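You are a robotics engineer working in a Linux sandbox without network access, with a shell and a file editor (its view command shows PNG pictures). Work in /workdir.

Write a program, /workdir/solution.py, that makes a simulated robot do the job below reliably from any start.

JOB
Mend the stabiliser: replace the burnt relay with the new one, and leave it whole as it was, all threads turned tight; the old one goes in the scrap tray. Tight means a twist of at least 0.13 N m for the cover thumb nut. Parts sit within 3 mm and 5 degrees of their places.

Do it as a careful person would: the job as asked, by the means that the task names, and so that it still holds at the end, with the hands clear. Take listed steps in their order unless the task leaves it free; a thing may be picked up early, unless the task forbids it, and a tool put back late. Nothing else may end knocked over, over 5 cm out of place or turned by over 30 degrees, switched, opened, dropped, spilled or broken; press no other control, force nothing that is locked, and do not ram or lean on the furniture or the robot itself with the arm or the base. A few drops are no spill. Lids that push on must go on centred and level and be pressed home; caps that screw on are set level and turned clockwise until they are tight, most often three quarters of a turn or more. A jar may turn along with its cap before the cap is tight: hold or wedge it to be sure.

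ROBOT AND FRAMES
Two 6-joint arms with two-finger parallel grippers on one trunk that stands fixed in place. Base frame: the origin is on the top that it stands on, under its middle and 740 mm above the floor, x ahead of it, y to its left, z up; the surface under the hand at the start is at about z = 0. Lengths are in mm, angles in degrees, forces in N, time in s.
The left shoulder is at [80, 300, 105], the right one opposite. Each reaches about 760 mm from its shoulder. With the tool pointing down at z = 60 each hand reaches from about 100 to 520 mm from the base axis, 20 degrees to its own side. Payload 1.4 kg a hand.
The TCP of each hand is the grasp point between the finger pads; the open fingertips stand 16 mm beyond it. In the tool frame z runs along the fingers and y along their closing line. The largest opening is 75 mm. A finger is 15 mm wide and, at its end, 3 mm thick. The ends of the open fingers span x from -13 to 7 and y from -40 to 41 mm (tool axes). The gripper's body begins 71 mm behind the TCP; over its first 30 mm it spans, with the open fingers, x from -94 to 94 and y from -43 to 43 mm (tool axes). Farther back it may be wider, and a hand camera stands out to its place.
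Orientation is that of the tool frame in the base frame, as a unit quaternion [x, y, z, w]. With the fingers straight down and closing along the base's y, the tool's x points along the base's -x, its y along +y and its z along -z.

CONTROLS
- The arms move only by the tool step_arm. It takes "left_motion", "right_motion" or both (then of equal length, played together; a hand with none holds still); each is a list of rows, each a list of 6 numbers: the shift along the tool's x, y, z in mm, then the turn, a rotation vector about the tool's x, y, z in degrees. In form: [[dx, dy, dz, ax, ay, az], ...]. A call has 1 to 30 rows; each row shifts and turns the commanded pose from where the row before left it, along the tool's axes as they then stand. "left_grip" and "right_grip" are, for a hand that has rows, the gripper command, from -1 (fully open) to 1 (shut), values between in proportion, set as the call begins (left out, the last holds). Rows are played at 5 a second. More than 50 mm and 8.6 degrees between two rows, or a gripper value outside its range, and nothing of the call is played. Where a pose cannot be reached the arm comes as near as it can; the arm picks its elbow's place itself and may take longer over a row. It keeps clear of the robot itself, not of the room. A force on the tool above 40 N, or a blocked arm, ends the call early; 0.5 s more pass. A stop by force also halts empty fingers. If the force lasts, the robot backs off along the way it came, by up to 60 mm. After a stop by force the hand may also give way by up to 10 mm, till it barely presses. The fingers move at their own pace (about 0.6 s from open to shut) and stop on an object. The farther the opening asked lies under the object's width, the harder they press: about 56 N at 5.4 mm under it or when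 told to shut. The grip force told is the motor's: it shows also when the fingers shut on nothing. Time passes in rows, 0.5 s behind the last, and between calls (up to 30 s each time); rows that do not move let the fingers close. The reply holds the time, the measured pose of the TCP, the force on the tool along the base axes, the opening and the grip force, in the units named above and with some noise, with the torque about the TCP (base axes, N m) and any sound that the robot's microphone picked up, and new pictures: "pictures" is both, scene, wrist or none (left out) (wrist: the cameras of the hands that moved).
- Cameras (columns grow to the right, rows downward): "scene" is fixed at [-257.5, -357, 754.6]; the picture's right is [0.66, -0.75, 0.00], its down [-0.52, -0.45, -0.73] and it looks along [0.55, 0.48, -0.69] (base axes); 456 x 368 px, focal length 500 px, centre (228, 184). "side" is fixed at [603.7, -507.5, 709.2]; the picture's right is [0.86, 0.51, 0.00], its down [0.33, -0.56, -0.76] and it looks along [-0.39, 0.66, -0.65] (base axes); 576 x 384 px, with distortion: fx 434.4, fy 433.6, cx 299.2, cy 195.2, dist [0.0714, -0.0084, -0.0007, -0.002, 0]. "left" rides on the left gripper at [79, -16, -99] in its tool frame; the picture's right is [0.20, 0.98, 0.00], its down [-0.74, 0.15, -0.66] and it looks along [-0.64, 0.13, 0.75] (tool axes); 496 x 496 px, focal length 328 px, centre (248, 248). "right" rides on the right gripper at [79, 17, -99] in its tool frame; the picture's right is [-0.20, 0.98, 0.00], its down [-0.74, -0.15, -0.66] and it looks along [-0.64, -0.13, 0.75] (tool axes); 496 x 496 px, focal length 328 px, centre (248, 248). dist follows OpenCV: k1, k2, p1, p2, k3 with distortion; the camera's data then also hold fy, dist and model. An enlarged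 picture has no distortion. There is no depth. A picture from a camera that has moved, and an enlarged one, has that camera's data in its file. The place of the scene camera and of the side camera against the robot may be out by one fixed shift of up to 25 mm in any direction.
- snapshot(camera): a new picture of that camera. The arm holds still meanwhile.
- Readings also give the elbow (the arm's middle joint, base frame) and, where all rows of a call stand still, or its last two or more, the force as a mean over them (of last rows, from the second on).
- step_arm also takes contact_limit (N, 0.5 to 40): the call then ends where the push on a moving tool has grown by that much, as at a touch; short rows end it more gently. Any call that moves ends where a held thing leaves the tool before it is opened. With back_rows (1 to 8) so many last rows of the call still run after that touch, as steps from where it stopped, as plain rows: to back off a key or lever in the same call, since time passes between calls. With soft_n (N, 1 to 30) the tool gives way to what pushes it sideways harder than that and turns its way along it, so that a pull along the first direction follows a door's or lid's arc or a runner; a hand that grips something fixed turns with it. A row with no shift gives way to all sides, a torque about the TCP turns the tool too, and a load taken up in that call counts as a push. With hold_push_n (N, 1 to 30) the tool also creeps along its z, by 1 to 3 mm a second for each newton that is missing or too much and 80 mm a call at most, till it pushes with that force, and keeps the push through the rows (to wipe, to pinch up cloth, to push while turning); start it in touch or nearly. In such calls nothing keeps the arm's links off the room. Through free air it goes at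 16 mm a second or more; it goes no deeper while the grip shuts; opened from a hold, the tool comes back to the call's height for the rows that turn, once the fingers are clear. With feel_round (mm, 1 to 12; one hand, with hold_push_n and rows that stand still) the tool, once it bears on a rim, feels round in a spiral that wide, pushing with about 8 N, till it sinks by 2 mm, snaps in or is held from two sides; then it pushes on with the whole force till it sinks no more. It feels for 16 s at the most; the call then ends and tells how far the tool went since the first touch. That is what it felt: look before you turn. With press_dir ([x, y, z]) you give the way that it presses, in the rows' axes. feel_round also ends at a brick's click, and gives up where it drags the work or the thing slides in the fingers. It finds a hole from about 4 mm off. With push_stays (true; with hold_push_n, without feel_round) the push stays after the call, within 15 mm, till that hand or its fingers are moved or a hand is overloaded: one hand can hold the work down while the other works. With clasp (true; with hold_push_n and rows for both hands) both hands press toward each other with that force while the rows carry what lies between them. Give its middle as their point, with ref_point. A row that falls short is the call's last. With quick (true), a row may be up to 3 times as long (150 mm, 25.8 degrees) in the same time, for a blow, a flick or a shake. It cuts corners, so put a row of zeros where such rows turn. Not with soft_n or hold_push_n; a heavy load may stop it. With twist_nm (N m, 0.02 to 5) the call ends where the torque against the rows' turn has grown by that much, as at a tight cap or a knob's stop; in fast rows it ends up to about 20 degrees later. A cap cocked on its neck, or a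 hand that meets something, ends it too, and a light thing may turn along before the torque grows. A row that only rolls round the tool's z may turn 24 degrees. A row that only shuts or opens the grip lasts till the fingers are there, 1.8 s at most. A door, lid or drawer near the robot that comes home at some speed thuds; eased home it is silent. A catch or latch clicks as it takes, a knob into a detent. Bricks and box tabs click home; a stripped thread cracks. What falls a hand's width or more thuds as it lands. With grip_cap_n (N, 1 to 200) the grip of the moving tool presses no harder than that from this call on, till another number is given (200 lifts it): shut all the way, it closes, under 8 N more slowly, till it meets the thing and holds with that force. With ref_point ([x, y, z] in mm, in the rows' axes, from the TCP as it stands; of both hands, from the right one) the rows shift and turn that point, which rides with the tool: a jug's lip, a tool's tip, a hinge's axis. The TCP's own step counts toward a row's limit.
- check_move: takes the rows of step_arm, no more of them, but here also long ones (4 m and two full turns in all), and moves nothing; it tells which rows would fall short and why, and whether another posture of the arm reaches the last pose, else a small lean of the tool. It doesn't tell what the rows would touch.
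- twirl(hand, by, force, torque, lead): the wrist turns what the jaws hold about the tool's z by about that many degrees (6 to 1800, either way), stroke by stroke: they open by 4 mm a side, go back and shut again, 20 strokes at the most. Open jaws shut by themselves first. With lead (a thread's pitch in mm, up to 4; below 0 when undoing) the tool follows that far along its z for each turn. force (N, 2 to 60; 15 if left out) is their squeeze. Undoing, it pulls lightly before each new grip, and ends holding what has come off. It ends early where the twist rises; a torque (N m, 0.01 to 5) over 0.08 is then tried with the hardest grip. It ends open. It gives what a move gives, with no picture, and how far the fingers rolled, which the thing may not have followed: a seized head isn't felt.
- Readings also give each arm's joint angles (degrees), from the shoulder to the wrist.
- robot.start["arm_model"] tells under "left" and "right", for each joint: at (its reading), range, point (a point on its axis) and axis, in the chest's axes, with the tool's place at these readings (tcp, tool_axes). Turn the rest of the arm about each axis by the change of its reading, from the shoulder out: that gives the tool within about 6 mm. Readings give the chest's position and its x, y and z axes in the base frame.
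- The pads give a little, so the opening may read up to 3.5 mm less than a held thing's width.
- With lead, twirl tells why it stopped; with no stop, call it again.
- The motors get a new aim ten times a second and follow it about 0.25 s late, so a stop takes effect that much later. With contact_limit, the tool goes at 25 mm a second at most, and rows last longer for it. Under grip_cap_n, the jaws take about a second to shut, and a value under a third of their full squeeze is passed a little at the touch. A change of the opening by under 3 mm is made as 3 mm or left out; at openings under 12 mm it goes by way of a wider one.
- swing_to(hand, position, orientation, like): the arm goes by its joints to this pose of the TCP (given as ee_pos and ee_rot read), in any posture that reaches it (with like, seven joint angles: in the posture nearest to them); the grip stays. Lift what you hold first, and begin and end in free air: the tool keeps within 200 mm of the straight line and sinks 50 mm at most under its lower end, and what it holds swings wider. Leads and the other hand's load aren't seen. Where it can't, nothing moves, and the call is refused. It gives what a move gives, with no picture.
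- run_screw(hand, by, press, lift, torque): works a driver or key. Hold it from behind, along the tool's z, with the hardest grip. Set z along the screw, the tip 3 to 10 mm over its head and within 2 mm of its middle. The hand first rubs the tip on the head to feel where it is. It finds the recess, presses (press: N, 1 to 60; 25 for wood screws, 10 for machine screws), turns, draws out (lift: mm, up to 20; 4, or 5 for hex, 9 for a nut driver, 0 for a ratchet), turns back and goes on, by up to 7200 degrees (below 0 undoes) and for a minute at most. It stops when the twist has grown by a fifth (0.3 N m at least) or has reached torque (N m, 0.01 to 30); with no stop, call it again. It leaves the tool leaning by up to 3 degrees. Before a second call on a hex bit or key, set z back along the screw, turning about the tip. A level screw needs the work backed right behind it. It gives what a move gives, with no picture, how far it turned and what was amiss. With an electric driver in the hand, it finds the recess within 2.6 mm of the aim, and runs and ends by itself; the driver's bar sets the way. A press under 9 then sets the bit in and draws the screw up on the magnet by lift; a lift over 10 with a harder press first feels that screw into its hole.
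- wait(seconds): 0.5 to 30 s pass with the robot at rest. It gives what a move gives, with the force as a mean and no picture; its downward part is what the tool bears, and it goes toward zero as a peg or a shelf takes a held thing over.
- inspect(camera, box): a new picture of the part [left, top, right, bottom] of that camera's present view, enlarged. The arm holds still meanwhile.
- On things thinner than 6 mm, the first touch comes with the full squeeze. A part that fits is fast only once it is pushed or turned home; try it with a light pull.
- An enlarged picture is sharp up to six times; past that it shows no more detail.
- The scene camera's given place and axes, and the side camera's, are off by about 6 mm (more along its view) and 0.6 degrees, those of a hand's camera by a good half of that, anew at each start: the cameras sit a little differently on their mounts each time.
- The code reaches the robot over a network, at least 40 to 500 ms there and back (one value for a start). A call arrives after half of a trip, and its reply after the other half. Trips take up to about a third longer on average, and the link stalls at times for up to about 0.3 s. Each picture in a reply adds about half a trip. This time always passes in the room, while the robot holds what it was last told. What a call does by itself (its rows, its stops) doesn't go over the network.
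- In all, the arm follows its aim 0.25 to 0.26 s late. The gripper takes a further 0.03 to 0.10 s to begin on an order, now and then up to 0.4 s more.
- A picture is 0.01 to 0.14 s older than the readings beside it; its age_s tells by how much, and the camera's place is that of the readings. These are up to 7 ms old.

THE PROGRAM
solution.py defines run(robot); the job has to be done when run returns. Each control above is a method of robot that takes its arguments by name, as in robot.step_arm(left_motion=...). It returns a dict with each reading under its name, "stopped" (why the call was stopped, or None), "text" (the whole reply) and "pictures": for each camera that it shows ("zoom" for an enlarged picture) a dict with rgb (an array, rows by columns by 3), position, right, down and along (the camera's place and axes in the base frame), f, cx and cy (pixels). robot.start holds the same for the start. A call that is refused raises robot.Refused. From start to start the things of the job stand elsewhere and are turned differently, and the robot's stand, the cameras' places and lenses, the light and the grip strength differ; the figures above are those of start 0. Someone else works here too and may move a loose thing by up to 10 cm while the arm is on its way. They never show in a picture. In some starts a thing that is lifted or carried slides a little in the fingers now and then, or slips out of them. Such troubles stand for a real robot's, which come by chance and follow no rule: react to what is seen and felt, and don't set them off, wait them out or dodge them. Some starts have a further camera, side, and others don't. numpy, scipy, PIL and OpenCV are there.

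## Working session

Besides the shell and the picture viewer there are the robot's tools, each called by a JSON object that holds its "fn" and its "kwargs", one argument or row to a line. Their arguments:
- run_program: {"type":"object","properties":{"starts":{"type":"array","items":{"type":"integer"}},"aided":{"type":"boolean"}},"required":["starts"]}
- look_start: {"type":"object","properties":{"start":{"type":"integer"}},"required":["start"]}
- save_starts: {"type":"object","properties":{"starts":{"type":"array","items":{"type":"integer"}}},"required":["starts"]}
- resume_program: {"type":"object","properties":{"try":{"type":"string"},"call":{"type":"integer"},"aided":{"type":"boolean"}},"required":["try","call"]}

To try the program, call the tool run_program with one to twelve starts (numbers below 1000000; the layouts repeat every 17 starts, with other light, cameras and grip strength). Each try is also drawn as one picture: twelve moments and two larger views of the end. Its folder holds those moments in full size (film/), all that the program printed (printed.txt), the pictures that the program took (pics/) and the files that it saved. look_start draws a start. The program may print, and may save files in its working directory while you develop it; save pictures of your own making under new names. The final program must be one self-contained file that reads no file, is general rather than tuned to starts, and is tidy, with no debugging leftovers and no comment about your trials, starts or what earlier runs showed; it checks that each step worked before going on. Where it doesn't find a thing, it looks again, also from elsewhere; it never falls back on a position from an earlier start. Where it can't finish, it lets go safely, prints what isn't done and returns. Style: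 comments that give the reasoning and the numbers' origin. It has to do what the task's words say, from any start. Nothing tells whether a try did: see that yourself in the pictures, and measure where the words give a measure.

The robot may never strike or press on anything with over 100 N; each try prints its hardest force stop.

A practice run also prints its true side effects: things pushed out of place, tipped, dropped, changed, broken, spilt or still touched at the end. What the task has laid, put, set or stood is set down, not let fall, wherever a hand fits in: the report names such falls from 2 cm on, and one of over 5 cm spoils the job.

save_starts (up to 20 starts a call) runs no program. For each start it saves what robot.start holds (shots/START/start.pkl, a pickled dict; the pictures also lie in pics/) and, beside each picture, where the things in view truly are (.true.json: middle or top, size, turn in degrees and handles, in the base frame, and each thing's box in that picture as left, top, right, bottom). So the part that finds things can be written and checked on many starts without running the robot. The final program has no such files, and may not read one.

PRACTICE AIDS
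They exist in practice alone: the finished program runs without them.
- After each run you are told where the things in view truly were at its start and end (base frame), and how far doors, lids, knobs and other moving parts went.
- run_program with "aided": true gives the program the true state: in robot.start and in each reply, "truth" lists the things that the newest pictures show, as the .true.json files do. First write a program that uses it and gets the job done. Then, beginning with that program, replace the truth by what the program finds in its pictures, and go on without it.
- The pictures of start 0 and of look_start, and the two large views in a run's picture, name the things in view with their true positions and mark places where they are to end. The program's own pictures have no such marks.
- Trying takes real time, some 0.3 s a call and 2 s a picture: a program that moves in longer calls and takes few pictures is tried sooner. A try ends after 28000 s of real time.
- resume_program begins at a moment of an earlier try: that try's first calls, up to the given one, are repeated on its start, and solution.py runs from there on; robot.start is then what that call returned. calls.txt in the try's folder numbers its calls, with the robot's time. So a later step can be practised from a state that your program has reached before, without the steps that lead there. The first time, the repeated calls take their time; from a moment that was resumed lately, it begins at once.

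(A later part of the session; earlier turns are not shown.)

```bash
cd /workdir && cat src/f_arm.py
```

```text
# -------------------------------------------------------------------- arms

rng = np.random.default_rng(0)
# For each thing: the jaws' reading when they hold it, and their opening beside it.
GRIPS = {"cover": (13.8, 38), "first nut": (19.7, 38), "second nut": (19.7, 38),
         "new relay": (34.3, 50), "burnt relay": (34.3, 50)}
# An arm's base is solid up to 62 mm over the whole of its thin plate.
BASE_BOXES = ((-34, -106, 0), (42, 106, 62)), ((-54, -30, 0), (60, 30, 155)), ((-32, -54, 0), (36, 54, 155))
# The joints follow their command like springs of so many N m a radian.
STIFFNESS = np.array([80, 80, 80, 10, 10, 10])


class Arm(Chain):
    """One arm. self.T is where its fingers truly are: the reading, corrected for the joints' zero
    errors, which calibrate() finds from pictures, and for their sag."""

    def __init__(self, robot, side, room, body):
        start = robot.start
        super().__init__(start, side)
        self.robot, self.side, self.room = robot, side, room
        room.arms.append(self)
        self.mirror = 1 if side == "left" else -1
        self.set_errors(np.zeros(11))
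        self.doubt = (8.0, 2.5)
        self.sounds, self.balked, self.mishaps = [], False, np.zeros((0, 6))
        self.body = body
        body.put(side, pose(self.base), BASE_BOXES)
        self.empty()
        self.note(start)
        self.whole = start["pictures"][side]
        self.mount = self.given_mount = inv(self.read) @ View(self.whole).T
        shoulder, elbow, knuckle = self.points[1:4]
        # The forearm sets out from 60 mm above the elbow; the motor of joint 5 juts out in front.
        knee = elbow + 60 * turn(-76.2 * self.axes[2]) @ unit(knuckle - elbow)
        motor = self.wrist + 55 * unit(np.cross(self.wrist - knuckle, self.axes[3]))
        self.bulk = ((1, beads(shoulder + 0.3 * (elbow - shoulder), elbow, 38, 44, 5)),
                     (2, beads(knee, knuckle, 42, 38, 6)), (3, beads(self.wrist, motor, 40, 38, 2)))

    def empty(self):
        self.held, self.grasp, self.load = None, None, np.zeros((0, 4))

    def shun(self):
        """Notes that something went wrong in this posture, so that another is chosen if there is one."""
        self.mishaps = np.vstack([self.mishaps, self.q])

    # -- kinematics

    def levers(self, q, point=(0, 0, 0)):
        """For each joint, how a point in the tool's axes shifts (in m) and turns when the joint
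        turns by a radian. That is also the joint's share in a force and a torque at the point."""
        links = np.stack(self.links(q), -3)
        points, axes = (np.einsum("...jab,jb->...ja", links[..., :3, :3], v) for v in (self.points, self.axes))
        way = carry(links[..., 5:, :, :] @ self.tool, point) - points - place(links)
        return np.concatenate([np.cross(axes, way) / 1000, axes], -1)

    def sag(self, q):
        """The gears yield to the hand's weight: degrees for each metre of its lever on a joint."""
        return self.levers(q, (-44, 0, -110))[..., 2] * [0, -1.8, 0, -4.4, -7.7, 0]

    def wound(self, q, wrench):
        """The command under which the arm holds the posture q against a force and a torque."""
        return q - np.degrees(self.levers(q) @ wrench / STIFFNESS)

    def strength(self, q):
        """The most that the hand can push up or down with. The command may lead it by about
        90 mm, and a force of 40 N would stop it."""
        return np.minimum(0.09 / (self.levers(q)[..., 2] ** 2 / STIFFNESS).sum(-1), 36)

    def set_errors(self, errors):
        """Six zero errors, then a shift and a tilt of the whole arm. The readings have been made to
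        agree with the fingers' place in the start posture, and with their pitch under its sag."""
        self.errors, self.zero = errors, errors[:6]
        home = self.forward(self.home + self.zero + self.sag(self.home))
        self.stand = pose(place(self.tool)) @ screw(np.r_[errors[6:], 0] - [0, 0, 0, 0, 0.83, 0]) @ pose(-place(home))

    def true_pose(self, q):
        return self.stand @ self.forward(q + self.zero + self.sag(q))

    def solve(self, T):
        """The joint readings that put the fingers at T, and how many degrees the joints have left
        there: below 0 where T is out of reach."""
        q, short = self.backward(inv(self.stand) @ T)
        q = q - self.zero - self.sag(q - self.zero)
        return q, np.where(short > 0, -short, self.slack(q))

    def nearest(self, T):
        """Like solve, but where joint 4 would pass its stop the hand leans outward instead."""
        for _ in range(6):
            q = self.solve(T)[0]
            lean = np.maximum(q[..., 3] - (self.high[3] - 1.5), 0)
            if lean.max() < 0.05:
                break
            T = pose(place(T), turn(-0.75 * lean[..., None] * bearing(self.signs[0] * q[..., 0] + 90)) @ T[..., :3, :3])
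        return np.clip(q, self.low + 1, self.high - 1)

    def facing(self, p, tilt=0.0, roll=0.0):
        """The pose at p with the fingers tipped away from this arm's base."""
        return tool_pose(p, heading(p - self.base), tilt, roll)

    # -- clearance

    def hand(self, opening):
        fingers = [finger_points(FINGER_BALLS, finger, opening, self.mirror) for finger in (-1, 1)]
        return np.vstack(fingers + [HAND_BALLS * [1, self.mirror, 1, 1]])

    def balls(self, q, opening=None, read=False):
        """Upper arm, forearm, wrist, hand and load; with an opening, the hand is taken to be empty.
        With read, they are where the robot believes them to be, which may be 30 mm off."""
        links = self.links(q) if read else [self.stand @ link for link in self.links(q + self.zero + self.sag(q))]
        front = (self.hand(self.opening), self.load) if opening is None else (self.hand(opening), self.load[:0])
        return [carry_balls(links[j], balls) for j, balls in self.bulk] + [
            carry_balls(links[5] @ self.tool, balls) for balls in front]

    def bulk_now(self):
        return self.balls(self.q)

    def parking(self, yaw=18.0, tilt=22.0):
        return self.solve(self.facing(self.base + 190 * bearing(self.mirror * yaw) + 230 * EZ, tilt))[0]

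    def partner(self, skip, read=False):
        """The other arm's balls. Plans skip "arms": they count on it being parked by then."""
        other = self.room.arms[self is self.room.arms[0]]
        return other.balls(other.parking(), 75, read) if "arms" in skip else other.balls(other.q, None, read)

    def own_gap(self, q, opening=None, skip=()):
        """How near the robot believes the hand to be to its body and to the other hand. It refuses
        to go on somewhere between 12 and -15 mm, for its shapes differ from these."""
        hand = carry_balls(self.forward(q), self.hand(self.opening if opening is None else opening))
        return np.minimum(self.body.gap(hand, ("table",)), ball_gap(hand, self.partner(skip, True)[3]) - 5)

    def gap(self, q, opening=None, skip=()):
        """How near the arm and its load come to the things, to the other arm and to the arm itself.
        The links' shapes are known only roughly, so they count as 12 mm nearer."""
        upper, fore, wrist, hand, load = self.balls(q, opening)
        front = np.concatenate([hand, load], -2)
        links = np.minimum(self.room.gap(np.concatenate([fore, wrist], -2), skip),
                           self.room.gap(upper, (*skip, self.side)))
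        arms = ball_gap(np.concatenate([upper, fore, wrist, front], -2), np.vstack(self.partner(skip))) - 10
        return np.min([self.room.gap(front, skip), self.body.gap(front, ("table",)), ball_gap(front, upper),
                       links - 12, arms, self.own_gap(q, opening, skip)], 0)

    def cost(self, T, opening, skip=()):
        """What speaks against working at the poses T and coming down to them from 40 mm above:
        infinite where that can't be done, else the larger the nearer to end stops and things."""
        q, slack = self.solve(T)
        cost, skip = np.full(len(T), np.inf), (*skip, "arms")
        ok = np.flatnonzero(slack > 6)
        for part in np.array_split(ok, len(ok) // 2000 + 1):
            gap = self.gap(q[part], opening, skip) if len(part) else np.zeros(0)
            part, gap = part[gap > 1], gap[gap > 1]
            if len(part):
                above = shift(z=40) @ T[part]
                high = self.nearest(above)
                fine = norm(place(self.true_pose(high)) - place(above), axis=-1) < 3
                fine &= self.gap(high, opening, skip) > 1
                near = np.maximum(18 - self.own_gap(q[part], opening, skip), 0) / 2
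                again = 8 * np.exp(-(norm(q[part, None] - self.mishaps, axis=-1) / 30) ** 2).sum(-1)
                cost[part] = np.where(fine, 6 / slack[part] + 2 / gap + near + again, np.inf)
        return cost

    def free(self, a, b, margin):
        """Whether the joints can go straight from a to b. Beside an obstacle the margin starts at
        what is there and grows with the distance."""
        way = np.linspace(a, b, int(np.clip(abs(b - a).max() / 2.5, 4, 50)) + 1)
        gap, points = self.gap(way), place(self.forward(way))
        run = np.cumsum(norm(np.diff(points, axis=0, prepend=points[:1]), axis=-1), 0)
        need = np.minimum(gap[0] + 0.15 * run, gap[-1] + 0.15 * (run[-1] - run)) - 1.5
        return (gap >= np.minimum(need, margin)).all(0)

    def branches(self, ways, reach, turning, margin):
        """Some of these ways, each made longer by a free move. Most of them draw the hand up and in."""
        n, ways = 60, [ways[k] for k in rng.integers(len(ways), size=60)]
        q = np.array([way[-1] for way in ways])
        step = spin(z=self.signs[0] * q[:, 0]) @ pose(reach * rng.uniform([-110, -50, -10], [40, 50, 170], (n, 3)))
        via = self.nearest(pose(place(step)) @ self.true_pose(q))
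        via[::2] += rng.normal(size=(n // 2, 6)) * [12 * reach, 0, 0, turning, turning, 1.5 * turning]
        good = np.flatnonzero((self.gap(via) > np.minimum(self.gap(q) + 3, margin)) & (self.slack(via) > 0))
        good = good[self.free(q[good], via[good], margin)] if len(good) else good
        return [np.vstack([ways[k], via[k]]) for k in good]

    def route(self, goal):
        """Postures that lead to the goal. If the direct way isn't free, ways branch out from both
        ends until two can be joined. They keep 14 mm off everything, or else 7 mm."""
        def length(pair):
            return norm(np.diff(np.vstack([pair[0], pair[1][::-1]]), axis=0) * [1, 1, 1, 0.6, 0.6, 0.3], axis=1).sum()

        for margin in (14.0, 7.0):
            trees = [self.q[None]], [goal[None]]
            for reach, turning in (0.4, 0), (1, 0), (1, 8), (0.4, 15), (2, 25), (0.7, 15), (1, 25), (2, 40), (1, 15):
                pairs = sorted(((a, b) for a in trees[0][-70:] for b in trees[1][-70:]), key=length)
                for a, b in pairs[:10] + pairs[10::max(1, len(pairs) // 25)]:
                    if self.free(a[-1], b[-1], margin):
                        return np.vstack([a[1:], b[::-1]])
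                for tree in trees:
                    tree += self.branches(tree, reach, turning, margin)
        raise Stuck(f"the {self.side} arm found no free way")

    # -- readings

    def note(self, reply):
        key = self.side + "_"
        self.read = pose(reply[key + "ee_pos"], Rotation.from_quat(reply[key + "ee_rot"]).as_matrix())
        self.q = np.array(reply[key + "joint angles"])[self.joints]
        self.force, self.torque = np.array(reply[key + "force"]), np.array(reply[key + "wrist_torque"])
        self.opening = reply[key + "opening"]

    def error(self):
        return self.true_pose(self.q) @ inv(self.forward(self.q))

    @property
    def T(self):
        return self.error() @ self.read

    # -- pictures

    def view_of(self, picture):
        view = View(picture)
        view.camera, view.q, view.read = self, self.q, view.T @ inv(self.given_mount)
        view.tool = self.error() @ view.read
        view.T = view.tool @ self.mount
        hulls = [finger_points(hull, finger, self.opening, self.mirror) for finger in (-1, 1) for hull in FINGER_HULLS]
        for hull in hulls + [corners(*RAIL_BOX)]:
            view.hide(carry(view.tool, hull))
        return view

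    def look(self, at=None, radius=30.0):
        """A picture from the hand's camera; with at, an enlarged one of the ball around it."""
        if at is None:
            return self.view_of(self.robot.snapshot(camera=self.side)["pictures"][self.side])
        box = zoom_box(self.whole, carry(inv(self.T @ self.mount), at), radius)
        return self.view_of(self.robot.inspect(camera=self.side, box=box)["pictures"]["zoom"])

    def viewpoints(self, target, distance, elevation, azimuth=(-180, 180), skip=()):
        """Free postures with the target in plain sight, nearest first. It shows above the
        picture's middle, for the fingers fill much of the lower half."""
        far, up, around, roll = rng.uniform(*np.array([distance, elevation, azimuth, (-180, 180)]).T, (6000, 4)).T
        ray = unit([0, -0.35, 1])
        straighten = pose(R=turn(unit(np.cross(ray, EZ)) * between(ray, EZ)))
        cameras = tool_pose(target, around + 180, 90 - up, roll) @ shift(z=-far) @ straighten
        q, slack = self.solve(cameras @ inv(self.mount))
        order = np.argsort(norm((q - self.q) * [1, 1, 1, 1, 1, 0.6], axis=1))
        order = order[slack[order] > 3][:400]
        q, sight = q[order], np.linspace(target, place(cameras[order]), 25, axis=1)[:, 2:]
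        sight = np.concatenate([sight, np.full(sight.shape[:-1] + (1,), 2.0)], -1)
        good = (self.gap(q) > 20) & (self.room.gap(sight, (*skip, "table")) > 0)
        return q[good & (ball_gap(sight, np.vstack(self.partner(skip))) > 0)]

    def find_mount(self):
        """The camera sits up to 10 mm off its given place; the fingers' outlines tell how far."""
        view = self.look()
        view.hidden[:] = 0
        fit = fit_edges([view], lambda eye: finger_shape(self.opening, self.mirror), view.tool,
                        [4, 4, 4, 0.35, 0.35, 0.35])
        if fit.quality > 0.7:
            self.mount = inv(fit.T) @ view.T
        return fit.quality > 0.7

    # -- motion

    def play(self, rows, grip=None, **options):
        options[self.side + "_motion"] = np.round(rows, 3).tolist()
        if grip is not None:
            options[self.side + "_grip"] = float(np.clip(1 - grip / 37.5, -1, 1))
        reply = self.robot.step_arm(**options)
        for arm in self.room.arms:
            arm.note(reply)
        self.sounds.append(reply.get("heard") or "")
        if self.held and self.opening < GRIPS[self.held][0] - 5:
            name, T = self.held, self.T @ inv(self.grasp)
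            self.empty()
            self.room.put(name, T)
            raise Lost(name, "slipped out of the fingers")
        self.balked = "would meet the robot's body" in reply["text"] or "leant on" in reply["text"]
        return reply["stopped"]

    def rest(self, rows=2, grip=None, **options):
        return self.play(np.zeros((rows, 6)), grip, **options)

    def trace(self, postures, start=None):
        """Plays the steps between these joint readings; tells why it stopped, if it did."""
        poses = self.forward(np.asarray(postures))
        poses = poses if start is None else np.concatenate([start[None], poses])
        rows = unscrew(inv(poses[:-1]) @ poses[1:])
        # A row may shift by 50 mm and turn by 8.6 degrees; a longer one is played in parts.
        parts = 1 + (norm(rows.reshape(-1, 2, 3), axis=2) // [49, 8.5]).max(1).astype(int)
        rows = np.repeat(rows / parts[:, None], parts, 0)
        for i in range(0, len(rows), 30):
            stopped = self.play(rows[i:i + 30])
            if stopped:
                return stopped
        return None

    def follow(self, postures):
        """Like trace, but from the reading, which makes up for what the hand lags. The commanded
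        pose is turned against the reading by up to 2 degrees, or 5 mm in 150 mm; so a longer way
        is cut into legs."""
        way = np.vstack([place(self.read), place(self.forward(np.asarray(postures)))])
        legs = min(len(postures), 1 + int(norm(np.diff(way, axis=0), axis=1).sum() // 150))
        for leg in np.array_split(postures, legs):
            stopped = self.trace(leg, self.read)
            if stopped:
                return stopped
        return None

    def straight(self, T, mm=20.0):
        """Joint readings along the straight way to T, at most mm and 6 degrees apart."""
        start = self.T
        way, twist = place(T) - place(start), rotvec(inv(start) @ T)
        n = int(np.ceil(max(norm(way) / mm, norm(twist) / 6, 1e-3)))
        k = np.arange(1, n + 1)[:, None] / n
        postures = self.nearest(pose(place(start) + k * way, start[:3, :3] @ turn(k * twist)))
        if abs(np.diff(postures, axis=0, prepend=self.q[None])).max() > 45:
            raise Stuck(f"the {self.side} arm can't go straight past a joint's stop")
        return postures

    def move(self, T, tol=1.5, tries=4, mm=20.0):
        """Goes straight to T. The joints' friction leaves the hand a few mm short, so the rest is
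        sent again until the readings are within tol (mm, and half as many degrees)."""
        for _ in range(tries):
            postures = self.straight(T, mm)
            stopped = self.follow(postures)
            if stopped:
                return stopped
            miss = unscrew(inv(self.read) @ self.forward(postures[-1]))
            if norm(miss[:3]) < tol and norm(miss[3:]) < max(tol / 2, 0.6):
                break
        return None

    def rolled(self):
        """The roll of the downward hand, as facing() counts it."""
        return wrap(heading(place(self.T) - self.base) + 180 - heading(self.T[:3, 0]))

    def sweep(self, poses, grip, **options):
        """Gives the jaws time to do as told, and then plays the steps between these poses as quick
        rows, which may turn by 25 degrees."""
        way = self.forward(self.nearest(poses))
        rows = [np.zeros(6)] * 2 + list(unscrew(inv(way[:-1]) @ way[1:]))
        return self.play(rows, grip, quick=True, **options)

    def lean(self, way, twist=(0, 0, 0)):
        """Puts the commanded pose further on (base axes) while the hand is held up by something."""
        row = (np.array([way, twist], float) @ self.read[:3, :3]).ravel() / 2
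        return self.play([row, row, np.zeros(6), np.zeros(6)])

    def bear(self, force, most=8.0, twist=(0, 0, 0)):
        """One step towards bearing straight down with that force, or pulling up if it is below 0.
        Each joint's spring is wound up by its share, so the soft wrist doesn't tip over. Half of
        any side load is taken off with it, which would make a fingertip slide or a plug jam."""
        felt = np.r_[self.force, self.torque]
        change = 0.5 * (np.r_[0, 0, 0, twist] - felt)
        change[2] = np.clip(force - felt[2], -most, most)
        return self.trace([self.wound(self.q, felt)] + [self.wound(self.q, felt + change)] * 3)

    def keep_bearing(self, force, steps):
        """Makes up for what the push lacks of that force, beyond the 2.5 N that friction blurs."""
        for _ in range(steps):
            if self.force[2] < force - 2.5:
                self.bear(force)

    def ease(self):
        """Takes a push or pull off, as far as it can be told from friction and a load's weight."""
        for _ in range(6):
            if not -12 < self.force[2] < 6:
                self.bear(0, 12)

    def lower(self, T, until, force, touch=0.0):
        """Sinks towards the pose T and returns the height above it at which the hand ends: under
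        until, or where it has come to bear with that force. Steps of 3 mm, always downward, keep
        the joints sliding, so that the hand also steers sideways to within half a millimetre.
        The force is judged by the way that the hand falls behind, which friction doesn't falsify;
        higher than touch, the hand may still be crossing the dead band of its joints."""
        lead, height = 0.0, self.T[2, 3] - T[2, 3]
        while height > until and lead < (2 * force if height < touch + 4 else 30):
            self.follow(self.straight(shift(z=height - 3) @ T))
            if self.balked:
                raise Stuck(f"something is in the way of the {self.side} arm")
            sunk, height = height - self.T[2, 3] + T[2, 3], self.T[2, 3] - T[2, 3]
            lead = 0.0 if sunk > 2 else lead + 3 - max(sunk, 0)
        if lead > 6:
            # Or the hand would leap down when the jaws open.
            self.lean((lead - 4) * EZ)
        return height

    def go(self, goal, pace=1.0, grip=None):
        """Goes to the joint readings goal through free air, and comes to rest there."""
        if grip is not None and abs(grip - self.opening) > 3:
            self.rest(1, grip)
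        postures = [self.q]
        for q in self.route(goal):
            way = self.forward(np.linspace(postures[-1], q, 20))
            run = norm(unscrew(inv(way[:-1]) @ way[1:]).reshape(-1, 2, 3), axis=2).sum(0)
            n = int(np.ceil(max(run[0] / 32, run[1] / 6.5, abs(q - postures[-1]).max() / 6, 1) / pace))
            postures += list(np.linspace(postures[-1], q, n + 1)[1:])
        stopped = self.follow(postures[1:] + [goal] * 2)
        if stopped:
            raise Stuck(f"the {self.side} arm was stopped on its way: {stopped}")
        if abs(self.q - goal).max() > 12:
            raise Stuck(f"the {self.side} arm didn't get where it was sent")


class Camera:
    """A fixed camera; error is the correction of its given place."""

    def __init__(self, robot, name):
        self.robot, self.name, self.whole = robot, name, robot.start["pictures"][name]
        self.error, self.doubt = np.eye(4), (14.0, 0.6)

    def look(self, at=None, radius=None):
        if at is None:
            view = View(self.robot.snapshot(camera=self.name)["pictures"][self.name])
        else:
            box = zoom_box(self.whole, carry(inv(self.error @ View(self.whole).T), at), radius)
            view = View(self.robot.inspect(camera=self.name, box=box)["pictures"]["zoom"])
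        view.T, view.camera = self.error @ view.T, self
        return view


def zoom_box(picture, Xc, radius):
    """The box around a ball at Xc (camera axes), kept inside the picture and under 6 times."""
    h, w = picture["rgb"].shape[:2]
    half = np.clip(picture["f"] * radius / max(Xc[2], 1), min(h, w) / 12, min(h, w) / 2)
    u, v = Xc[:2] / max(Xc[2], 1) * picture["f"] + [picture["cx"], picture["cy"]]
    u, v = np.clip(u, half, w - half), np.clip(v, half, h - half)
    return [int(u - half), int(v - half), int(u + half), int(v + half)]


def seen_from(view, T, mm, degrees, own=(0, 0, 0, 0, 0, 0)):
    """The uncertainty of a thing's pose T: that of the camera that shows it, and its own, which is
    given along and about the base's axes."""
    A, B = np.eye(6), np.kron(np.eye(2), T[:3, :3].T)
    A[:3, 3:] = np.cross(carry(inv(T), place(view.T)), np.eye(3)).T * np.pi / 180
    return A @ np.diag(np.repeat([mm, degrees], 3) ** 2.0) @ A.T + B @ np.diag(np.square(own, dtype=float)) @ B.T


def calibrate(sights, guess):
    """Finds the arms' errors and the stabiliser's pose on the table from sights of it: (arm, view,
    fit). Returns that pose and, for each sight, how many standard deviations it is off."""
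    arms = list(dict.fromkeys(arm for arm, _, _ in sights))
    # Play in the gears leaves about 0.4 mm and 0.12 degrees that no fixed error explains.
    weights = inv(np.linalg.cholesky([fit.cov + seen_from(view, fit.T, 0.4, 0.12) for _, view, fit in sights]))
    seen = np.array([inv(fit.T) @ view.T @ inv(view.read @ arm.mount) @ arm.forward(view.q)
                     for arm, view, fit in sights])
    owner, q = np.array([arms.index(arm) for arm, _, _ in sights]), np.array([view.q for _, view, _ in sights])

    def located(x):
        return guess @ screw(np.r_[x[0], x[1], 0, 0, 0, x[2]])

    def misses(x):
        tools = np.zeros(seen.shape)
        for k, arm in enumerate(arms):
            arm.set_errors(x[3 + 11 * k:14 + 11 * k])
            tools[owner == k] = arm.true_pose(q[owner == k])
        return np.einsum("nab,nb->na", weights, unscrew(seen @ inv(tools) @ located(x)))

    # The errors' usual sizes: half a degree at the big joints, 1 to 3 degrees at the wrist.
    spread = np.r_[30, 30, 10, np.tile([0.5, 0.5, 0.5, 2, 1.5, 2.5, 1.2, 1.2, 1.2, 0.25, 0.4], len(arms))]
    x = least_squares(lambda x: np.r_[misses(x).ravel(), x / spread],
                      np.r_[0, 0, 0, np.concatenate([arm.errors for arm in arms])], loss="soft_l1", f_scale=2).x
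    return located(x), np.sqrt((misses(x) ** 2).mean(1))
```

```bash
cd /workdir && cat src/g_eyes.py; cat src/z_dbg.py
```

```text
# ----------------------------------------------------------- finding things

def settled(name, old, new):
    """The resting pose old, slid and turned on its level top as near to the pose new as it gets."""
    before, after = middle(name, old), middle(name, new)
    return shift(*after[:2]) @ spin(z=rotvec(new @ inv(old))[2]) @ shift(*-before[:2]) @ old


def on_table(name, T):
    """The table is 1300 mm wide and begins 65 mm behind the origin."""
    x, y, _ = middle(name, T)
    return min(x + 65, 650 - abs(y)) > size(name) / 3


class Eyes:
    """Keeps track of where everything is. places holds where the parts belong in the stabiliser's
    frame, and fitted names those that are there."""

    def __init__(self, robot):
        self.room = Room()
        # The robot's mast leans back from a round foot on the origin.
        self.room.put("foot", np.eye(4), [((-47, -25, 0), (47, 25, 50)), ((-25, -47, 0), (25, 47, 50)),
                                          ((-38, -38, 0), (38, 38, 50)), ((-34, -34, 0), (34, 34, 120))])
        self.room.put("mast", shift(z=90) @ spin(y=-23), [((-24, -24, 0), (24, 24, 600))])
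        body = Room()
        body.things.update(self.room.things)
        self.arms = [Arm(robot, side, self.room, body) for side in ("left", "right")]
        self.cameras = [Camera(robot, name) for name in ("scene", "side") if name in robot.start["pictures"]]
        self.places = {"cover": np.eye(4), "burnt relay": SEAT}
        self.places.update({nut: pose(stud + COVER_TOP * EZ) for nut, stud in zip(NUTS, STUDS)})
        self.fitted, self.carried, self.lost, self.sought = set(self.places), set(), set(), set()
        self.surveyed, self.spared = False, np.zeros(3)
        for arm in self.arms:
            self.room.put(arm.side, pose(arm.base), [((-38, -38, 0), (45, 38, 135)), ((-36, -100, 0), (36, 100, 3))])

    def other(self, arm):
        return self.arms[arm is self.arms[0]]

    def park(self, arm, *stance):
        goal = arm.parking(*stance)
        if abs(goal - arm.q).max() > 5:
            arm.go(goal)

    def park_both(self, first):
        """Where one arm bars the other's way, it has to go first."""
        try:
            self.park(first)
        except Stuck:
            self.park(self.other(first))
            self.park(first)
        self.park(self.other(first))

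    def home(self, name):
        return self.room["chassis"] @ self.places[name]

    def stands(self):
        return self.room["holder"] @ STAND @ spin(z=np.arange(0, 360, 15))

    def put(self, name, T):
        """Notes a thing's place. The stabiliser takes its parts with it."""
        if name == "cover" and name in self.room and T[:3, 0] @ self.room[name][:3, 0] < 0:
            # The cover looks the same from both sides, but it is to go back as it was.
            T = T @ spin(z=180)
        if name == "cover" and name in self.fitted:
            name, T = "chassis", T @ inv(self.places[name])
        self.room.put(name, T)
        if name == "chassis":
            for part in self.fitted:
                self.room.put(part, self.home(part))

    def outside(self):
        """What shows of the stabiliser."""
        return "cover" if "cover" in self.fitted else "chassis"

    # -- fitting shapes

    def fit(self, view, name, T, own):
        """Fits a thing that is expected at T; own says how far off it may be, in base axes."""
        nuts = [i for i, nut in enumerate(NUTS) if nut in self.fitted]
        skip = ("chassis", *self.fitted) if name in self.fitted and "relay" not in name else (name,)
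        skip = {*skip} - {"cover"} | {name}

        def shape(eye):
            edges = cover_shape(eye, nuts) if name == "cover" else SHAPES[name](eye)
            return edges[self.room.in_sight(carry(T, edges[:, :3]), place(view.T), skip, view.camera)]

        return fit_edges([view], shape, T, seen_from(view, T, *view.camera.doubt, own))

    def close_up(self, camera, name, T, mm):
        """A picture of the thing. Enlarged to under 0.2 mm a pixel, it would show the knurls and
        bevels that the shapes leave out."""
        return camera.look(middle(name, T), max(50, size(name) + 3 * mm + camera.doubt[0]))

    def confirm(self, camera, name, mm=3.0, degrees=3.0):
        """Corrects the place of a thing at rest, and returns its pose as this camera sees it."""
        guess = self.room[name]
        fit = self.fit(self.close_up(camera, name, guess, mm), name, guess, [mm, mm, 0.3, 0.3, 0.3, degrees])
        # A thing that has slid along one of its sides still fits by half, so such a fit is believed
        # only once the thing has been looked for all over.
        if fit.merit > (0.45 if name in self.sought else 0.58):
            self.put(name, settled(name, guess, fit.T))
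            return fit.T
        if fit.count < (30 if fit.quality > 0.3 else 15):
            # Too little of it shows to tell anything new.
            return guess
        raise Lost(name, "doesn't show in its place")

    def visit(self, target, distance, elevation=(45, 85), azimuth=(-180, 180), skip=(), first=None):
        """Takes an empty hand to where it sees the target, the nearer one if it can, and returns it."""
        for arm in sorted(self.arms, key=lambda arm: (arm is not first, norm(target - arm.base))):
            postures = arm.viewpoints(target, distance, elevation, azimuth, skip=(*skip, "arms"))
            if len(postures) and not arm.held:
                if not self.other(arm).held:
                    self.park(self.other(arm))
                arm.go(postures[0], grip=75)
                return arm
        return None

    def study(self, name, first=None, azimuth=(-180, 180)):
        """Has a close look at a thing, and returns the camera that it was had with."""
        target, distance = middle(name, self.room[name]) + 15 * EZ, np.array([130, 220]) + size(name) / 2
        skip = ("chassis", *self.fitted) if name == self.outside() else (name,)
        # From straight above, a nut looks much the same either way up.
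        elevation = (40, 65) if name in NUTS else (45, 85)
        camera = self.visit(target, distance, elevation, azimuth, skip, first) or self.cameras[0]
        T = self.room[name]
        if name not in ("chassis", "holder", *self.fitted) and not ("relay" in name and T[2, 2] > 0.99):
            # From afar, a loose thing's ends and sides are easily taken for each other.
            old = self.fit(self.close_up(camera, name, T, 5), name, T, [5, 5, 0.5, 0.5, 0.5, 5])
            fit, T = self.identify(camera, name, vector(*target[:2], max(lowest(name, T), 0)), [T])
            if fit.merit > 0.5 and (fit.evidence > old.evidence or old.merit < 0.7):
                self.put(name, T)
        self.confirm(camera, name, 5, 5)
        return camera

    def read_key(self, name, first=None):
        """A relay's outline is the same whichever way its key faces. Only the white marks on its
        top tell, which are bluer than amber, brown or black."""
        x, y = grid(np.arange(-15.5, 16), np.arange(-15.5, 16))
        white = np.any([(x > low[0]) & (y > low[1]) & (x < high[0]) & (y < high[1]) for low, high in MARKS[name]], 0)
        for azimuth in (-180, 180), (-180, 0), (0, 180):
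            camera = self.study(name, first, azimuth)
            view, guesses = self.close_up(camera, name, self.room[name], 0), self.room[name] @ spin(z=[0, 90, 180, 270])
            uv = view.project(carry(guesses, vector(x, y, RELAY_TOP)))
            match = np.array([np.corrcoef(blue, white)[0, 1] for blue in view.colour(uv)[..., 2]])
            if view.shows(uv).all() and match.max() > np.sort(match)[-2] + 0.15:
                self.put(name, guesses[match.argmax()])
                return
        raise Stuck(f"the key of the {name} can't be made out")

    # -- searching

    def likely_spots(self, view, name, near=None):
        """Places where a thing of this colour could rest, the likeliest first. A thing that fell or
        was moved is seldom more than 120 mm from the place near."""
        for other in (*NUTS, "new relay", "burnt relay"):
            if other in self.room:
                view.hide(carry(self.room[other], corners(*BOXES[other][0])))
        x, y = np.meshgrid(np.arange(-60, 640, 4.0), np.arange(-640, 641, 4.0), indexing="ij")
        tops = self.room.top(vector(x, y).reshape(-1, 3))
        if name == "cover" and name in self.fitted:
            tops[:, 2] = COVER_BOX[0][2]
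        points = tops + middle(name, stances(name)[0]) * (1.5 if name in ("cover", "chassis") else 1)
        uv = view.project(points)
        shown = view.shows(uv)
        shown[shown] = self.room.in_sight(points[shown], place(view.T), looker=view.camera)
        if shown.sum() < 100:
            return np.zeros((0, 3))
        colour = np.log(view.colour(uv.reshape(x.shape + (2,))).reshape(-1, 3) + 12)
        red, green, blue = (colour - np.median(colour[shown], 0)).T
        usual, scatter = TINTS[name]
        off = (vector(red - green, blue - green, (red + green + blue) / 3) - usual) / scatter
        like = ndimage.gaussian_filter((shown * np.exp(-0.5 * (off ** 2).sum(1))).reshape(x.shape), size(name) / 12)
        peak = ((like == ndimage.maximum_filter(like, int(size(name) / 2))) & (like > 0.06)).ravel()
        spots, like = tops[peak], like.ravel()[peak]
        if near is not None:
            like = like / (1 + (norm((spots - near)[:, :2], axis=1) / 120) ** 4)
        return spots[np.argsort(-like)][:3]

    def identify(self, camera, name, spot, last=()):
        """The best fit of a thing in any of its stances around the spot, and the pose that it then
        rests in. The search misses now and then, so a poor one is made again around its best.
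        last holds poses near which a thing that was carried may also have come to lean."""
        mm, tried = 4 + size(name) / 7, []
        view = self.close_up(camera, name, pose(spot) @ stances(name)[0], mm)
        for _ in range(3):
            guesses = pose(spot) @ spin(z=rng.uniform(-10, 10)) @ stances(name)
            if name == "new relay" and "holder" in self.room and norm(spot - place(self.room["holder"])) < 50:
                guesses = np.concatenate([guesses, self.stands()[:6:2]])
            tried += [(self.fit(view, name, T, [mm, mm, 0.5, 0.5, 0.5, 9]), T) for T in guesses]
            tried.sort(key=lambda pair: -pair[0].evidence)
            guess = settled(name, tried[0][1], tried[0][0].T)
            fit = self.fit(view, name, guess, [3, 3, 0.5, 0.5, 0.5, 3])
            if fit.merit > (0.85 if name in NUTS else 0.7) and fit.count > 2 * size(name):
                return fit, settled(name, guess, fit.T)
            spot = vector(*(middle(name, guess)[:2] + rng.normal(size=2) * mm / 2), spot[2])
        if len(last) and name in self.carried - self.fitted:
            free = self.tumbled(view, name, [guess, *last] + [near.T for near, _ in tried[2:11:3]])
            if free.merit > 0.66 and free.evidence > 1.3 * fit.evidence:
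                # A nut is too small for its size to tell its distance; it rests on what is under it.
                sight = place(free.T) - place(view.T)
                return free, pose((name in NUTS) * sight * (spot[2] - lowest(name, free.T)) / sight[2]) @ free.T
        return fit, settled(name, guess, fit.T)

    def tumbled(self, view, name, guesses):
        """The best fit of a thing that has fallen and may lean on others at any slant. Poses are
        drawn around the guesses, and then ever nearer around those that fit best."""
        centre, fits = pose(middle(name, np.eye(4))), [Fit(T) for T in guesses]
        for scale in 1.0, 0.8, 0.5, 0.25:
            spread = scale * np.repeat([8 + size(name) / 8, 14], 3)
            steps = centre @ screw(rng.normal(size=(32, 6)) * spread) @ inv(centre)
            fits += [self.fit(view, name, fits[k % len(fits)].T @ step, spread / 2) for k, step in enumerate(steps)]
            fits = sorted(fits, key=lambda fit: -fit.evidence)[:5]
        return self.fit(view, name, fits[0].T, [2] * 6)

    def lookouts(self, near=None, glimpses=()):
        """The fixed cameras, then the hands: around the place near, and then over the whole table.
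        Places that have been added to glimpses meanwhile are looked at first. Until the tall things
        have been found, the hands only turn inward where they are parked."""
        yield from self.cameras
        if not self.surveyed:
            for arm in self.arms:
                for yaw, tilt in (-30, 22), (-25, 50):
                    self.park(arm, yaw, tilt)
                    yield arm
                self.park(arm)
            return
        looks, followed = [(spot, (-180, 180)) for spot in vector(*grid((330, 100), (230, 0, -230, 450, -450)))], 0
        if near is not None:
            looks.sort(key=lambda look: norm(look[0] - near))
            looks[:0] = [(near, side) for side in ((-180, -60), (60, 180), (-60, 60))]
        while looks or glimpses[followed:]:
            looks[:0], followed = [(spot, (-180, 180)) for spot in glimpses[followed:]], len(glimpses)
            spot, side = looks.pop(0)
            arm = self.visit(self.room.top(spot[None] * [1, 1, 0])[0] + 20 * EZ, (240, 380), (55, 88), side)
            if arm:
                yield arm

    def sightings(self, name):
        """Fits of the thing and the poses that it then rests in, from more and more places. Where
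        its colour shows but its shape doesn't fit, it may be half hidden from there."""
        parts = ["chassis", *self.fitted] if name == self.outside() else [name]
        known = {part: self.room.things[part] for part in parts if part in self.room}
        near, last, glimpses = None, (), []
        if name in known:
            near = middle(name, self.room[name])
            last = shift(z=np.linspace(0, middle(name, stances(name)[0])[2] - near[2], 4)) @ self.room[name]
        for camera in self.lookouts(near, glimpses):
            # Where the thing was must not hide it; but the arms still keep clear of that place.
            for part in known:
                self.room.take(part)
            spots = self.likely_spots(camera.look(), name, near)
            fits = (self.identify(camera, name, spot, last) for spot in spots)
            found = next(((fit, T) for fit, T in fits if fit.merit > 0.6 and on_table(name, T)), None)
            self.room.things.update(known)
            if found:
                yield found
            elif len(spots) and all(norm(spots[0] - spot) > 60 for spot in glimpses):
                glimpses.append(spots[0])
        raise Stuck(f"the {name} can't be found")

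    def find(self, name):
        """Searches until a close look bears a sighting out, and returns the camera of that look."""
        things = dict(self.room.things)
        for _, T in self.sightings(name):
            self.put(name, T)
            try:
                return self.study(name)
            except Lost:
                self.room.things = dict(things)
< truncated lines 273-281 >
...ed):
            if name in ("chassis", "cover"):
                return
            home = self.home(name)
            if self.fit(self.close_up(camera, name, home, 2), name, home, [1, 1, 1, 1, 1, 2]).merit > 0.45:
                return
            self.fitted.discard(name)
            self.carried.add(name)
        self.find(name)
        if name in self.places and name != "cover" and self.room[name][2, 2] > 0.99:
            if (abs(place(inv(self.home(name)) @ self.room[name])) < [3, 3, 12]).all():
                self.fitted.add(name)

    def find_leaflet(self, views):
        """Tries every place from which the leaflet would face the robot for light paper inside its
        border and none outside. 22 mm to either side allow for the cameras' errors."""
        x, y, yaw = grid(np.arange(240, 640, 14), np.arange(-420, 421, 14), np.arange(-48, 49, 6))
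        poses = shift(x, y) @ spin(z=yaw) @ LEAFLET_LEAN
        border, score = leaflet_shape(None)[::5], np.zeros(len(poses))
        for view in views:
            light = np.log(ndimage.grey_closing(view.rgb.mean(2), 9) + 12)
            rings = []
            for way in (22, 8, -22, -45):
                uv = view.project(carry(poses, border[:, :3] + way * border[:, 6:9]))
                u, v = np.clip(uv, 0, [view.w - 1, view.h - 1]).astype(int).transpose(2, 0, 1)
                rings.append(np.where(view.shows(uv), light[v, u], np.nan))
            step = np.fmax(*rings[:2]) - np.fmax(*rings[2:])
            front = carry(inv(poses), place(view.T))[:, 2] > 0
            score += front * np.nansum(np.clip((step - 0.1) / 0.4, -1, 1), 1)
        return poses[score.argmax()]

    def put_leaflet(self, T, margin):
        """The board, and the prop behind it."""
        side, top = LEAFLET[0] / 2 + margin, LEAFLET[1] + margin
        self.room.put("leaflet", T, [((-side, -margin, -30), (side, top, margin)), ((-side, 60, -170), (side, 200, 0))])

    # -- getting to know the room

    def calibrate_arms(self):
        """Shows each hand's camera the closed stabiliser from seven very different postures."""
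        sights = []
        for arm in self.arms:
            visited, good, arm.doubt = [], 0, (8.0, 2.5)
            while good < 7:
                if len(visited) - good > 3:
                    raise Lost("cover", "doesn't show in its place")
                S = self.room["chassis"]
                postures = arm.viewpoints(place(S) + 110 * EZ, (170, 270) if good else (230, 330), (30, 88),
                                          skip=("chassis", *self.fitted))
                if not len(postures):
                    raise Stuck(f"the {arm.side} hand gets no sight of the stabiliser")
                if visited:
                    novelty = norm((postures[:, None] - visited) * [1, 1, 1, 1, 1, 0.6], axis=2).min(1)
                    postures = postures[np.argsort(-novelty)[len(postures) // 8:]]
                arm.go(postures[0])
                visited.append(arm.q)
                view, mm = arm.look(), 1 if sights else 15
                fit = self.fit(view, "cover", S, [mm, mm, 0, 0, 0, 1 if sights else 3])
                if fit.merit > 0.6:
                    sights.append((arm, view, fit))
                    S, misses = calibrate(sights, S)
                    self.put("chassis", S)
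                    arm.doubt, good = (4.0, 1.0), good + 1
            arm.doubt = (1.0, 0.25)
            self.park(arm)
        if np.median(misses) > 1.5:
            raise Lost("cover", "moved while it was being measured")

    def survey(self):
        """Finds the tall things roughly, and then sets all cameras right by the stabiliser."""
        # No loose thing is higher than a lying relay.
        self.room.table = 35.0
        for arm in self.arms:
            for height in (150, 120, 180):
                arm.move(arm.facing(arm.base + [200, arm.mirror * 60, height]), tries=1)
                if arm.find_mount():
                    break
            self.park(arm)
        # No hand can go for a close look yet, so it takes a quarter of the evidence of a full view.
        self.put("cover", next(T for fit, T in self.sightings("cover") if fit.evidence > 35))
        self.put_leaflet(self.find_leaflet([camera.look() for camera in self.lookouts()]), 35)
        self.calibrate_arms()
        S = self.room["chassis"]
        for camera in self.cameras:
            fit = self.fit(self.close_up(camera, "cover", S, 5), "cover", S, np.zeros(6))
            if fit.merit > 0.6:
                camera.error, camera.doubt = S @ inv(fit.T) @ camera.error, (2.0, 0.2)
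        views = [camera.look() for camera in self.lookouts()]
        leaflet = self.find_leaflet(views)
        fit = fit_edges(views, leaflet_shape, leaflet, seen_from(views[0], leaflet, 1, 0.1, [15, 15, 0, 0, 0, 4]))
        self.put_leaflet(*(fit.T, 6) if fit.merit > 0.35 else (leaflet, 25))
        self.surveyed = True

    def find_parts(self):
        names = ("holder", "tray", "new relay")
        for name in names:
            if name not in self.room:
                self.put(name, next(self.sightings(name))[1])
        for name in names:
            self.study(name)
        self.room.table = 0.0

import pickle,time,sys,traceback
np.set_printoptions(precision=1,suppress=True,linewidth=190)
import builtins
LF=[]
def print(*a,loud=False,**k):
    if not LF:LF.append(open('log.txt','w'))
    k.pop('file',None)
    if a and isinstance(a[0],str) and a[0].startswith('Trouble'):
        e=sys.exc_info()[1];a=(a[0]+' @'+'/'.join(f.name for f in traceback.extract_tb(e.__traceback__)[1:])[-70:],)
        if not isinstance(e,Stuck):builtins.print(traceback.format_exc(limit=-3));builtins.print(traceback.format_exc(),file=LF[0])
    builtins.print(*a,**k,file=LF[0],flush=True)
    if loud or a and isinstance(a[0],str) and a[0].startswith(('Trouble','NOT','== END','Not done','Done')):builtins.print(LAST.get('t'),*[x[:130] if isinstance(x,str) else x for x in a],**k)
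CF=[]
LOG=[];VERB=2;RESUME=None;STOP=None;CALLS=[0];LAST={};TRUTH={}
class Proxy:
    def __init__(s,robot,start=None):s.r=robot;s.start=start or robot.start;s.Refused=robot.Refused
    def __getattr__(s,k):
        f=getattr(s.r,k)
        def g(**kw):
            r=f(**kw);CALLS[0]+=1;LAST.update({k:r[k] for k in r if k!='pictures'})
            for t in r.get('truth',[]):
                if 'centre' in t:TRUTH[t['name']+(str(int(t['centre'][1]>TRUTH.get('voltage stabiliser',{'centre':[0,0]})['centre'][1])) if 'nut' in t['name'] else '')]=dict(t,t=r.get('t',LAST.get('t')))
            if not CF:CF.append(open('steps.txt','w'))
            if k=='step_arm':
                sd=[x for x in('left','right') if x+'_motion' in kw]
                builtins.print(CALLS[0],r['t'],stack()[-50:],*[f"{x[0]} n{len(kw[x+'_motion'])} p{r[x+'_ee_pos']} f{r[x+'_force']} o{r[x+'_opening']} q{np.round(r[x+'_joint angles']).astype(int)}" for x in sd],'|',' / '.join(l for l in r['text'].split('\n') if not l.startswith(('left_','right_','t:','chest','truth')))[:260],file=CF[0],flush=True)
            if k=='step_arm' and (r.get('stopped') or r.get('heard')):print('   !',r['t'],(r.get('stopped') or '')[:120],r.get('heard') or '',stack())
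            return r
        return g
def stack():
    f=sys._getframe(1);o=[]
    while f:
        if f.f_code.co_filename==stack.__code__.co_filename and f.f_code.co_name not in('g','stack','w','run','attempt','<lambda>','<listcomp>','fit_edges','fit','play','trace','follow'):o.append(f.f_code.co_name)
        f=f.f_back
    return '/'.join(o[::-1])
def keep(tag,v,**k):
    LOG.append(dict(tag=tag,jpg=cv2.imencode('.png',np.uint8(np.clip(v.rgb+.5,0,255)))[1] if not LOG or LOG[-1].get('id')!=id(v) else None,id=id(v),f=v.f,c=v.c,T=v.T,hidden=np.packbits(v.hidden),tool=getattr(v,'tool',None),t=LAST.get('t'),**k));HOLD[:]=[v]
HOLD=[]
def dump(): pickle.dump(LOG,open('log.pkl','wb'))
_fit=fit_edges
def fit_edges(views,shape,T,spread,search=True):
    f=_fit(views,shape,T,spread,search);fr=sys._getframe(1);name=''
    while fr and not name:name=fr.f_locals.get('name','');fr=fr.f_back
    st=stack()
    for v in views:keep(st+':'+str(name),v,fit=f.T,guess=T,spread=spread,quality=f.quality,count=f.count,edges=shape(carry(inv(f.T),place(v.T))).astype(np.float32))
    if VERB>2 or VERB>1 and 'identify' not in st and 'calibrate' not in st:print(f'   [{len(LOG)-1}]',st[-48:],name,round(f.quality,2),round(f.count),unscrew(inv(T)@f.T))
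    return f
def wrap_method(cls,name,after):
    f=getattr(cls,name)
    def w(self,*a,**k):
        r=f(self,*a,**k);after(self,r,*a,**k);return r
    setattr(cls,name,w)
TN={'new relay':'new relay','burnt relay':'burnt relay','holder':'relay holder','tray':'scrap tray','cover':'stabiliser cover','chassis':'voltage stabiliser'}
def tr(n):
    t=TRUTH.get(TN.get(n,n));return (t['centre'],t['yaw'],t['tilt']) if t else ''
wrap_method(Eyes,'find',lambda s,r,n:print('  found',n,LAST['t'],middle(n,s.room[n]),round(float(heading(s.room[n][:3,2 if abs(s.room[n][2,2])<.5 else 0]))),'truth',tr(n)))
wrap_method(Eyes,'identify',lambda s,r,c,n,spot,*x:VERB>1 and print(f'   [{len(LOG)-1}] identify',getattr(c,'name',None) or c.side,n,spot,round(r[0].merit,2),round(r[0].count),middle(n,r[1]),round(float(between(r[1][:3,2],EZ)))))
wrap_method(Eyes,'put_leaflet',lambda s,r,T,m:print('  leaflet',carry(T@inv(LEAFLET_LEAN),[94,0,0]),round(float(heading(T[:3,0]))),'truth',tr('leaflet')))
wrap_method(Eyes,'calibrate_arms',lambda s,r:print('  S',unscrew(s.room['chassis']),tr('chassis'),*[a.errors for a in s.arms],*[place(inv(a.given_mount)@a.mount) for a in s.arms]))
wrap_method(Arm,'lower',lambda s,r,T,*a:VERB>1 and print('   lower',stack()[-30:],a,unscrew(T@inv(s.T))[3:],place(s.T)-place(T),s.force))
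_cc=np.corrcoef
def _c(a,b):
    r=_cc(a,b);print(f'   key {r[0,1]:.2f}',end='');return r
np.corrcoef=_c
wrap_method(Eyes,'read_key',lambda s,r,n,*a:print(' ->',n,round(float(heading(s.room[n][:3,0]))),tr(n)))
wrap_method(Job,'tighten',lambda s,r,a,n,c,roll,fr:print('  tight',r,round(fr,2),a.torque[2],a.opening,round(a.rolled()-roll)))
wrap_method(Job,'stroke',lambda s,r,a,n,c,*x,**k:VERB>1 and print('   stroke',x,place(a.T)-c,a.force,a.torque[2],a.opening,round(a.rolled()),[t['centre'][2] for k,t in TRUTH.items() if 'nut' in k][:0]))
def gs(g):return f'b{between(g[:3,2],-EZ):.0f} {place(g)}'
wrap_method(Hands,'next_move',lambda s,r,n,t:print('  move',n,r[0].side,gs(r[1]),None if r[2] is None else place(r[2])))
wrap_method(Hands,'set_down',lambda s,r,a,g:print('  set down',place(g),round(float(between(g[:3,2],EZ)))))
wrap_method(Job,'plan_pull',lambda s,r:print('  pull',r[0].side,gs(r[1])))
wrap_method(Job,'hold_down',lambda s,r,a,l:print('  press',carry(inv(s.room['chassis'])@a.T,16*EZ),between(a.T[:3,2],-EZ).round(),round(r),a.force[2],len(a.mishaps)))
def _lean(s,r,*a):
    st=stack()
    if VERB>1:print('   bear',st[-20:],s.side[0],place(s.T),s.force,s.torque*10,s.opening,np.array([a.force[2] for a in s.room.arms if a is not s]))
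wrap_method(Arm,'bear',_lean)
_fl=Eyes.find_leaflet
def _fl2(s,views):
    for v in views:keep('leaflet0',v)
    return _fl(s,views)
Eyes.find_leaflet=_fl2
def state(job):
    return dict(start=job.arms[0].robot.start,things=dict(job.room.things),table=job.room.table,calls=CALLS[0],rng=rng.bit_generator.state,
      arms=[{k:v for k,v in a.__dict__.items() if k in('errors','mount','load','held','grasp','doubt','mishaps')} for a in job.arms],
      cams=[(c.error,c.doubt) for c in job.cameras],more={k:(v.copy() if hasattr(v,'copy') else v) for k,v in job.__dict__.items() if k not in('robot','room','arms','cameras')})
def restore(robot,st):
    j=Job(Proxy(robot,st['start']));j.room.things=st['things'];j.room.table=st['table'];CALLS[0]=st['calls'];rng.bit_generator.state=st['rng']
    for a,d in zip(j.arms,st['arms']):a.__dict__.update(d);a.set_errors(a.errors);a.note(robot.start)
    for c,(e,d) in zip(j.cameras,st['cams']):c.error,c.doubt=e,d
    LAST['t']=robot.start['t'];j.__dict__.update(st['more']);return j
def run(robot):
    states={};k0=0;LAST['t']=0
    if RESUME:
        import glob
        k0=RESUME[1];job=restore(robot,pickle.load(open(glob.glob(f'/workdir/runs/{RESUME[0]}*/states.pkl')[0],'rb'))[k0])
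    else:
        st=dict(robot.start)
        if NOSIDE and drng(robot).random()<NOSIDE:st['pictures']={k:v for k,v in st['pictures'].items() if k!='side'};print('no side',loud=True)
        job=Job(Proxy(robot,st))
    steps=job.steps();t0=time.time()
    try:
        for k,(words,step) in list(enumerate(steps))[k0:STOP]:
            states[k]=state(job);print(f'== {k} {words} call {CALLS[0]} t {LAST["t"]} real {time.time()-t0:.0f}')
            if not job.attempt(step,TRIES):
                print('NOT DONE',words);job.give_up();return
        states[k+1]=state(job);print(f'== END call {CALLS[0]} t {LAST["t"]} real {time.time()-t0:.0f}')
    finally:dump();pickle.dump(states,open('states.pkl','wb'))
TRIES=6;NOSIDE=0

DROP=0;MOVE=0;WHAT=('relay','cover');DR={}
def drng(robot):
    if 'g' not in DR:DR['g']=np.random.default_rng(int(abs(np.array(robot.start['left_ee_pos']+robot.start['right_ee_pos'])@[10,1e3,1e5,7,13,1e2])))
    return DR['g']
_play=Arm.play
def play(s,rows,grip=None,**o):
    st=stack()
    if DROP and s.held and any(w in s.held for w in WHAT) and not any(w in st for w in('pull','recover','bear','give_up')) and s.held not in DR.get('fitted',()):
        g=drng(s.robot);key=(st.split('/')[0],s.held)
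        if key not in DR:DR[key]=int(g.integers(3,12)) if g.random()<DROP else -1
        DR[key]-=1
        if DR[key]==0 and 'lower' not in st:
            name=s.held;s.held=None;_play(s,rows[:2],GRIPS[name][1]+8);_play(s,np.zeros((2,6)));s.held=name
            print('DROP',name,st[-40:],middle(name,s.T@inv(s.grasp)),loud=True)
            return _play(s,np.zeros((3,6)),0)
    return _play(s,rows,grip,**o)
Arm.play=play
_att=Job.attempt
def attempt(s,step,tries=6):
    n=getattr(step,'__name__','')
    if MOVE and n in('scrap','plug','put_cover_on','<lambda>') and 'chassis' in s.room:
        g=drng(s.arms[0].robot)
        names={'scrap':['tray'],'plug':['new relay','holder'],'put_cover_on':['cover']}.get(n,[x for x in NUTS if x not in s.fitted][:1] if 'new relay' in s.fitted else [])
        for name in names:
            if g.random()<MOVE:
                for _ in range(50):
                    T=pose(g.uniform(30,100)*bearing(g.uniform(0,360)))@s.room[name]@(np.eye(4) if 'relay' in name else spin(z=g.uniform(-15,15)))
                    if s.room.gap(carry_balls(T,balls_of(BOXES[name],10)),(name,'table'))>5:
                        print('MOVE',name,place(T)-place(s.room[name]),loud=True);s.room.put(name,T);break
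    return _att(s,step,tries)
Job.attempt=attempt
_pf=Hands.push_free
def push_free(s,n):
    T=s.room[n];_pf(s,n)
    if T is not s.room[n]:print('  pushed',n,middle(n,T),middle(n,s.room[n]),tr(n))
Hands.push_free=push_free
```

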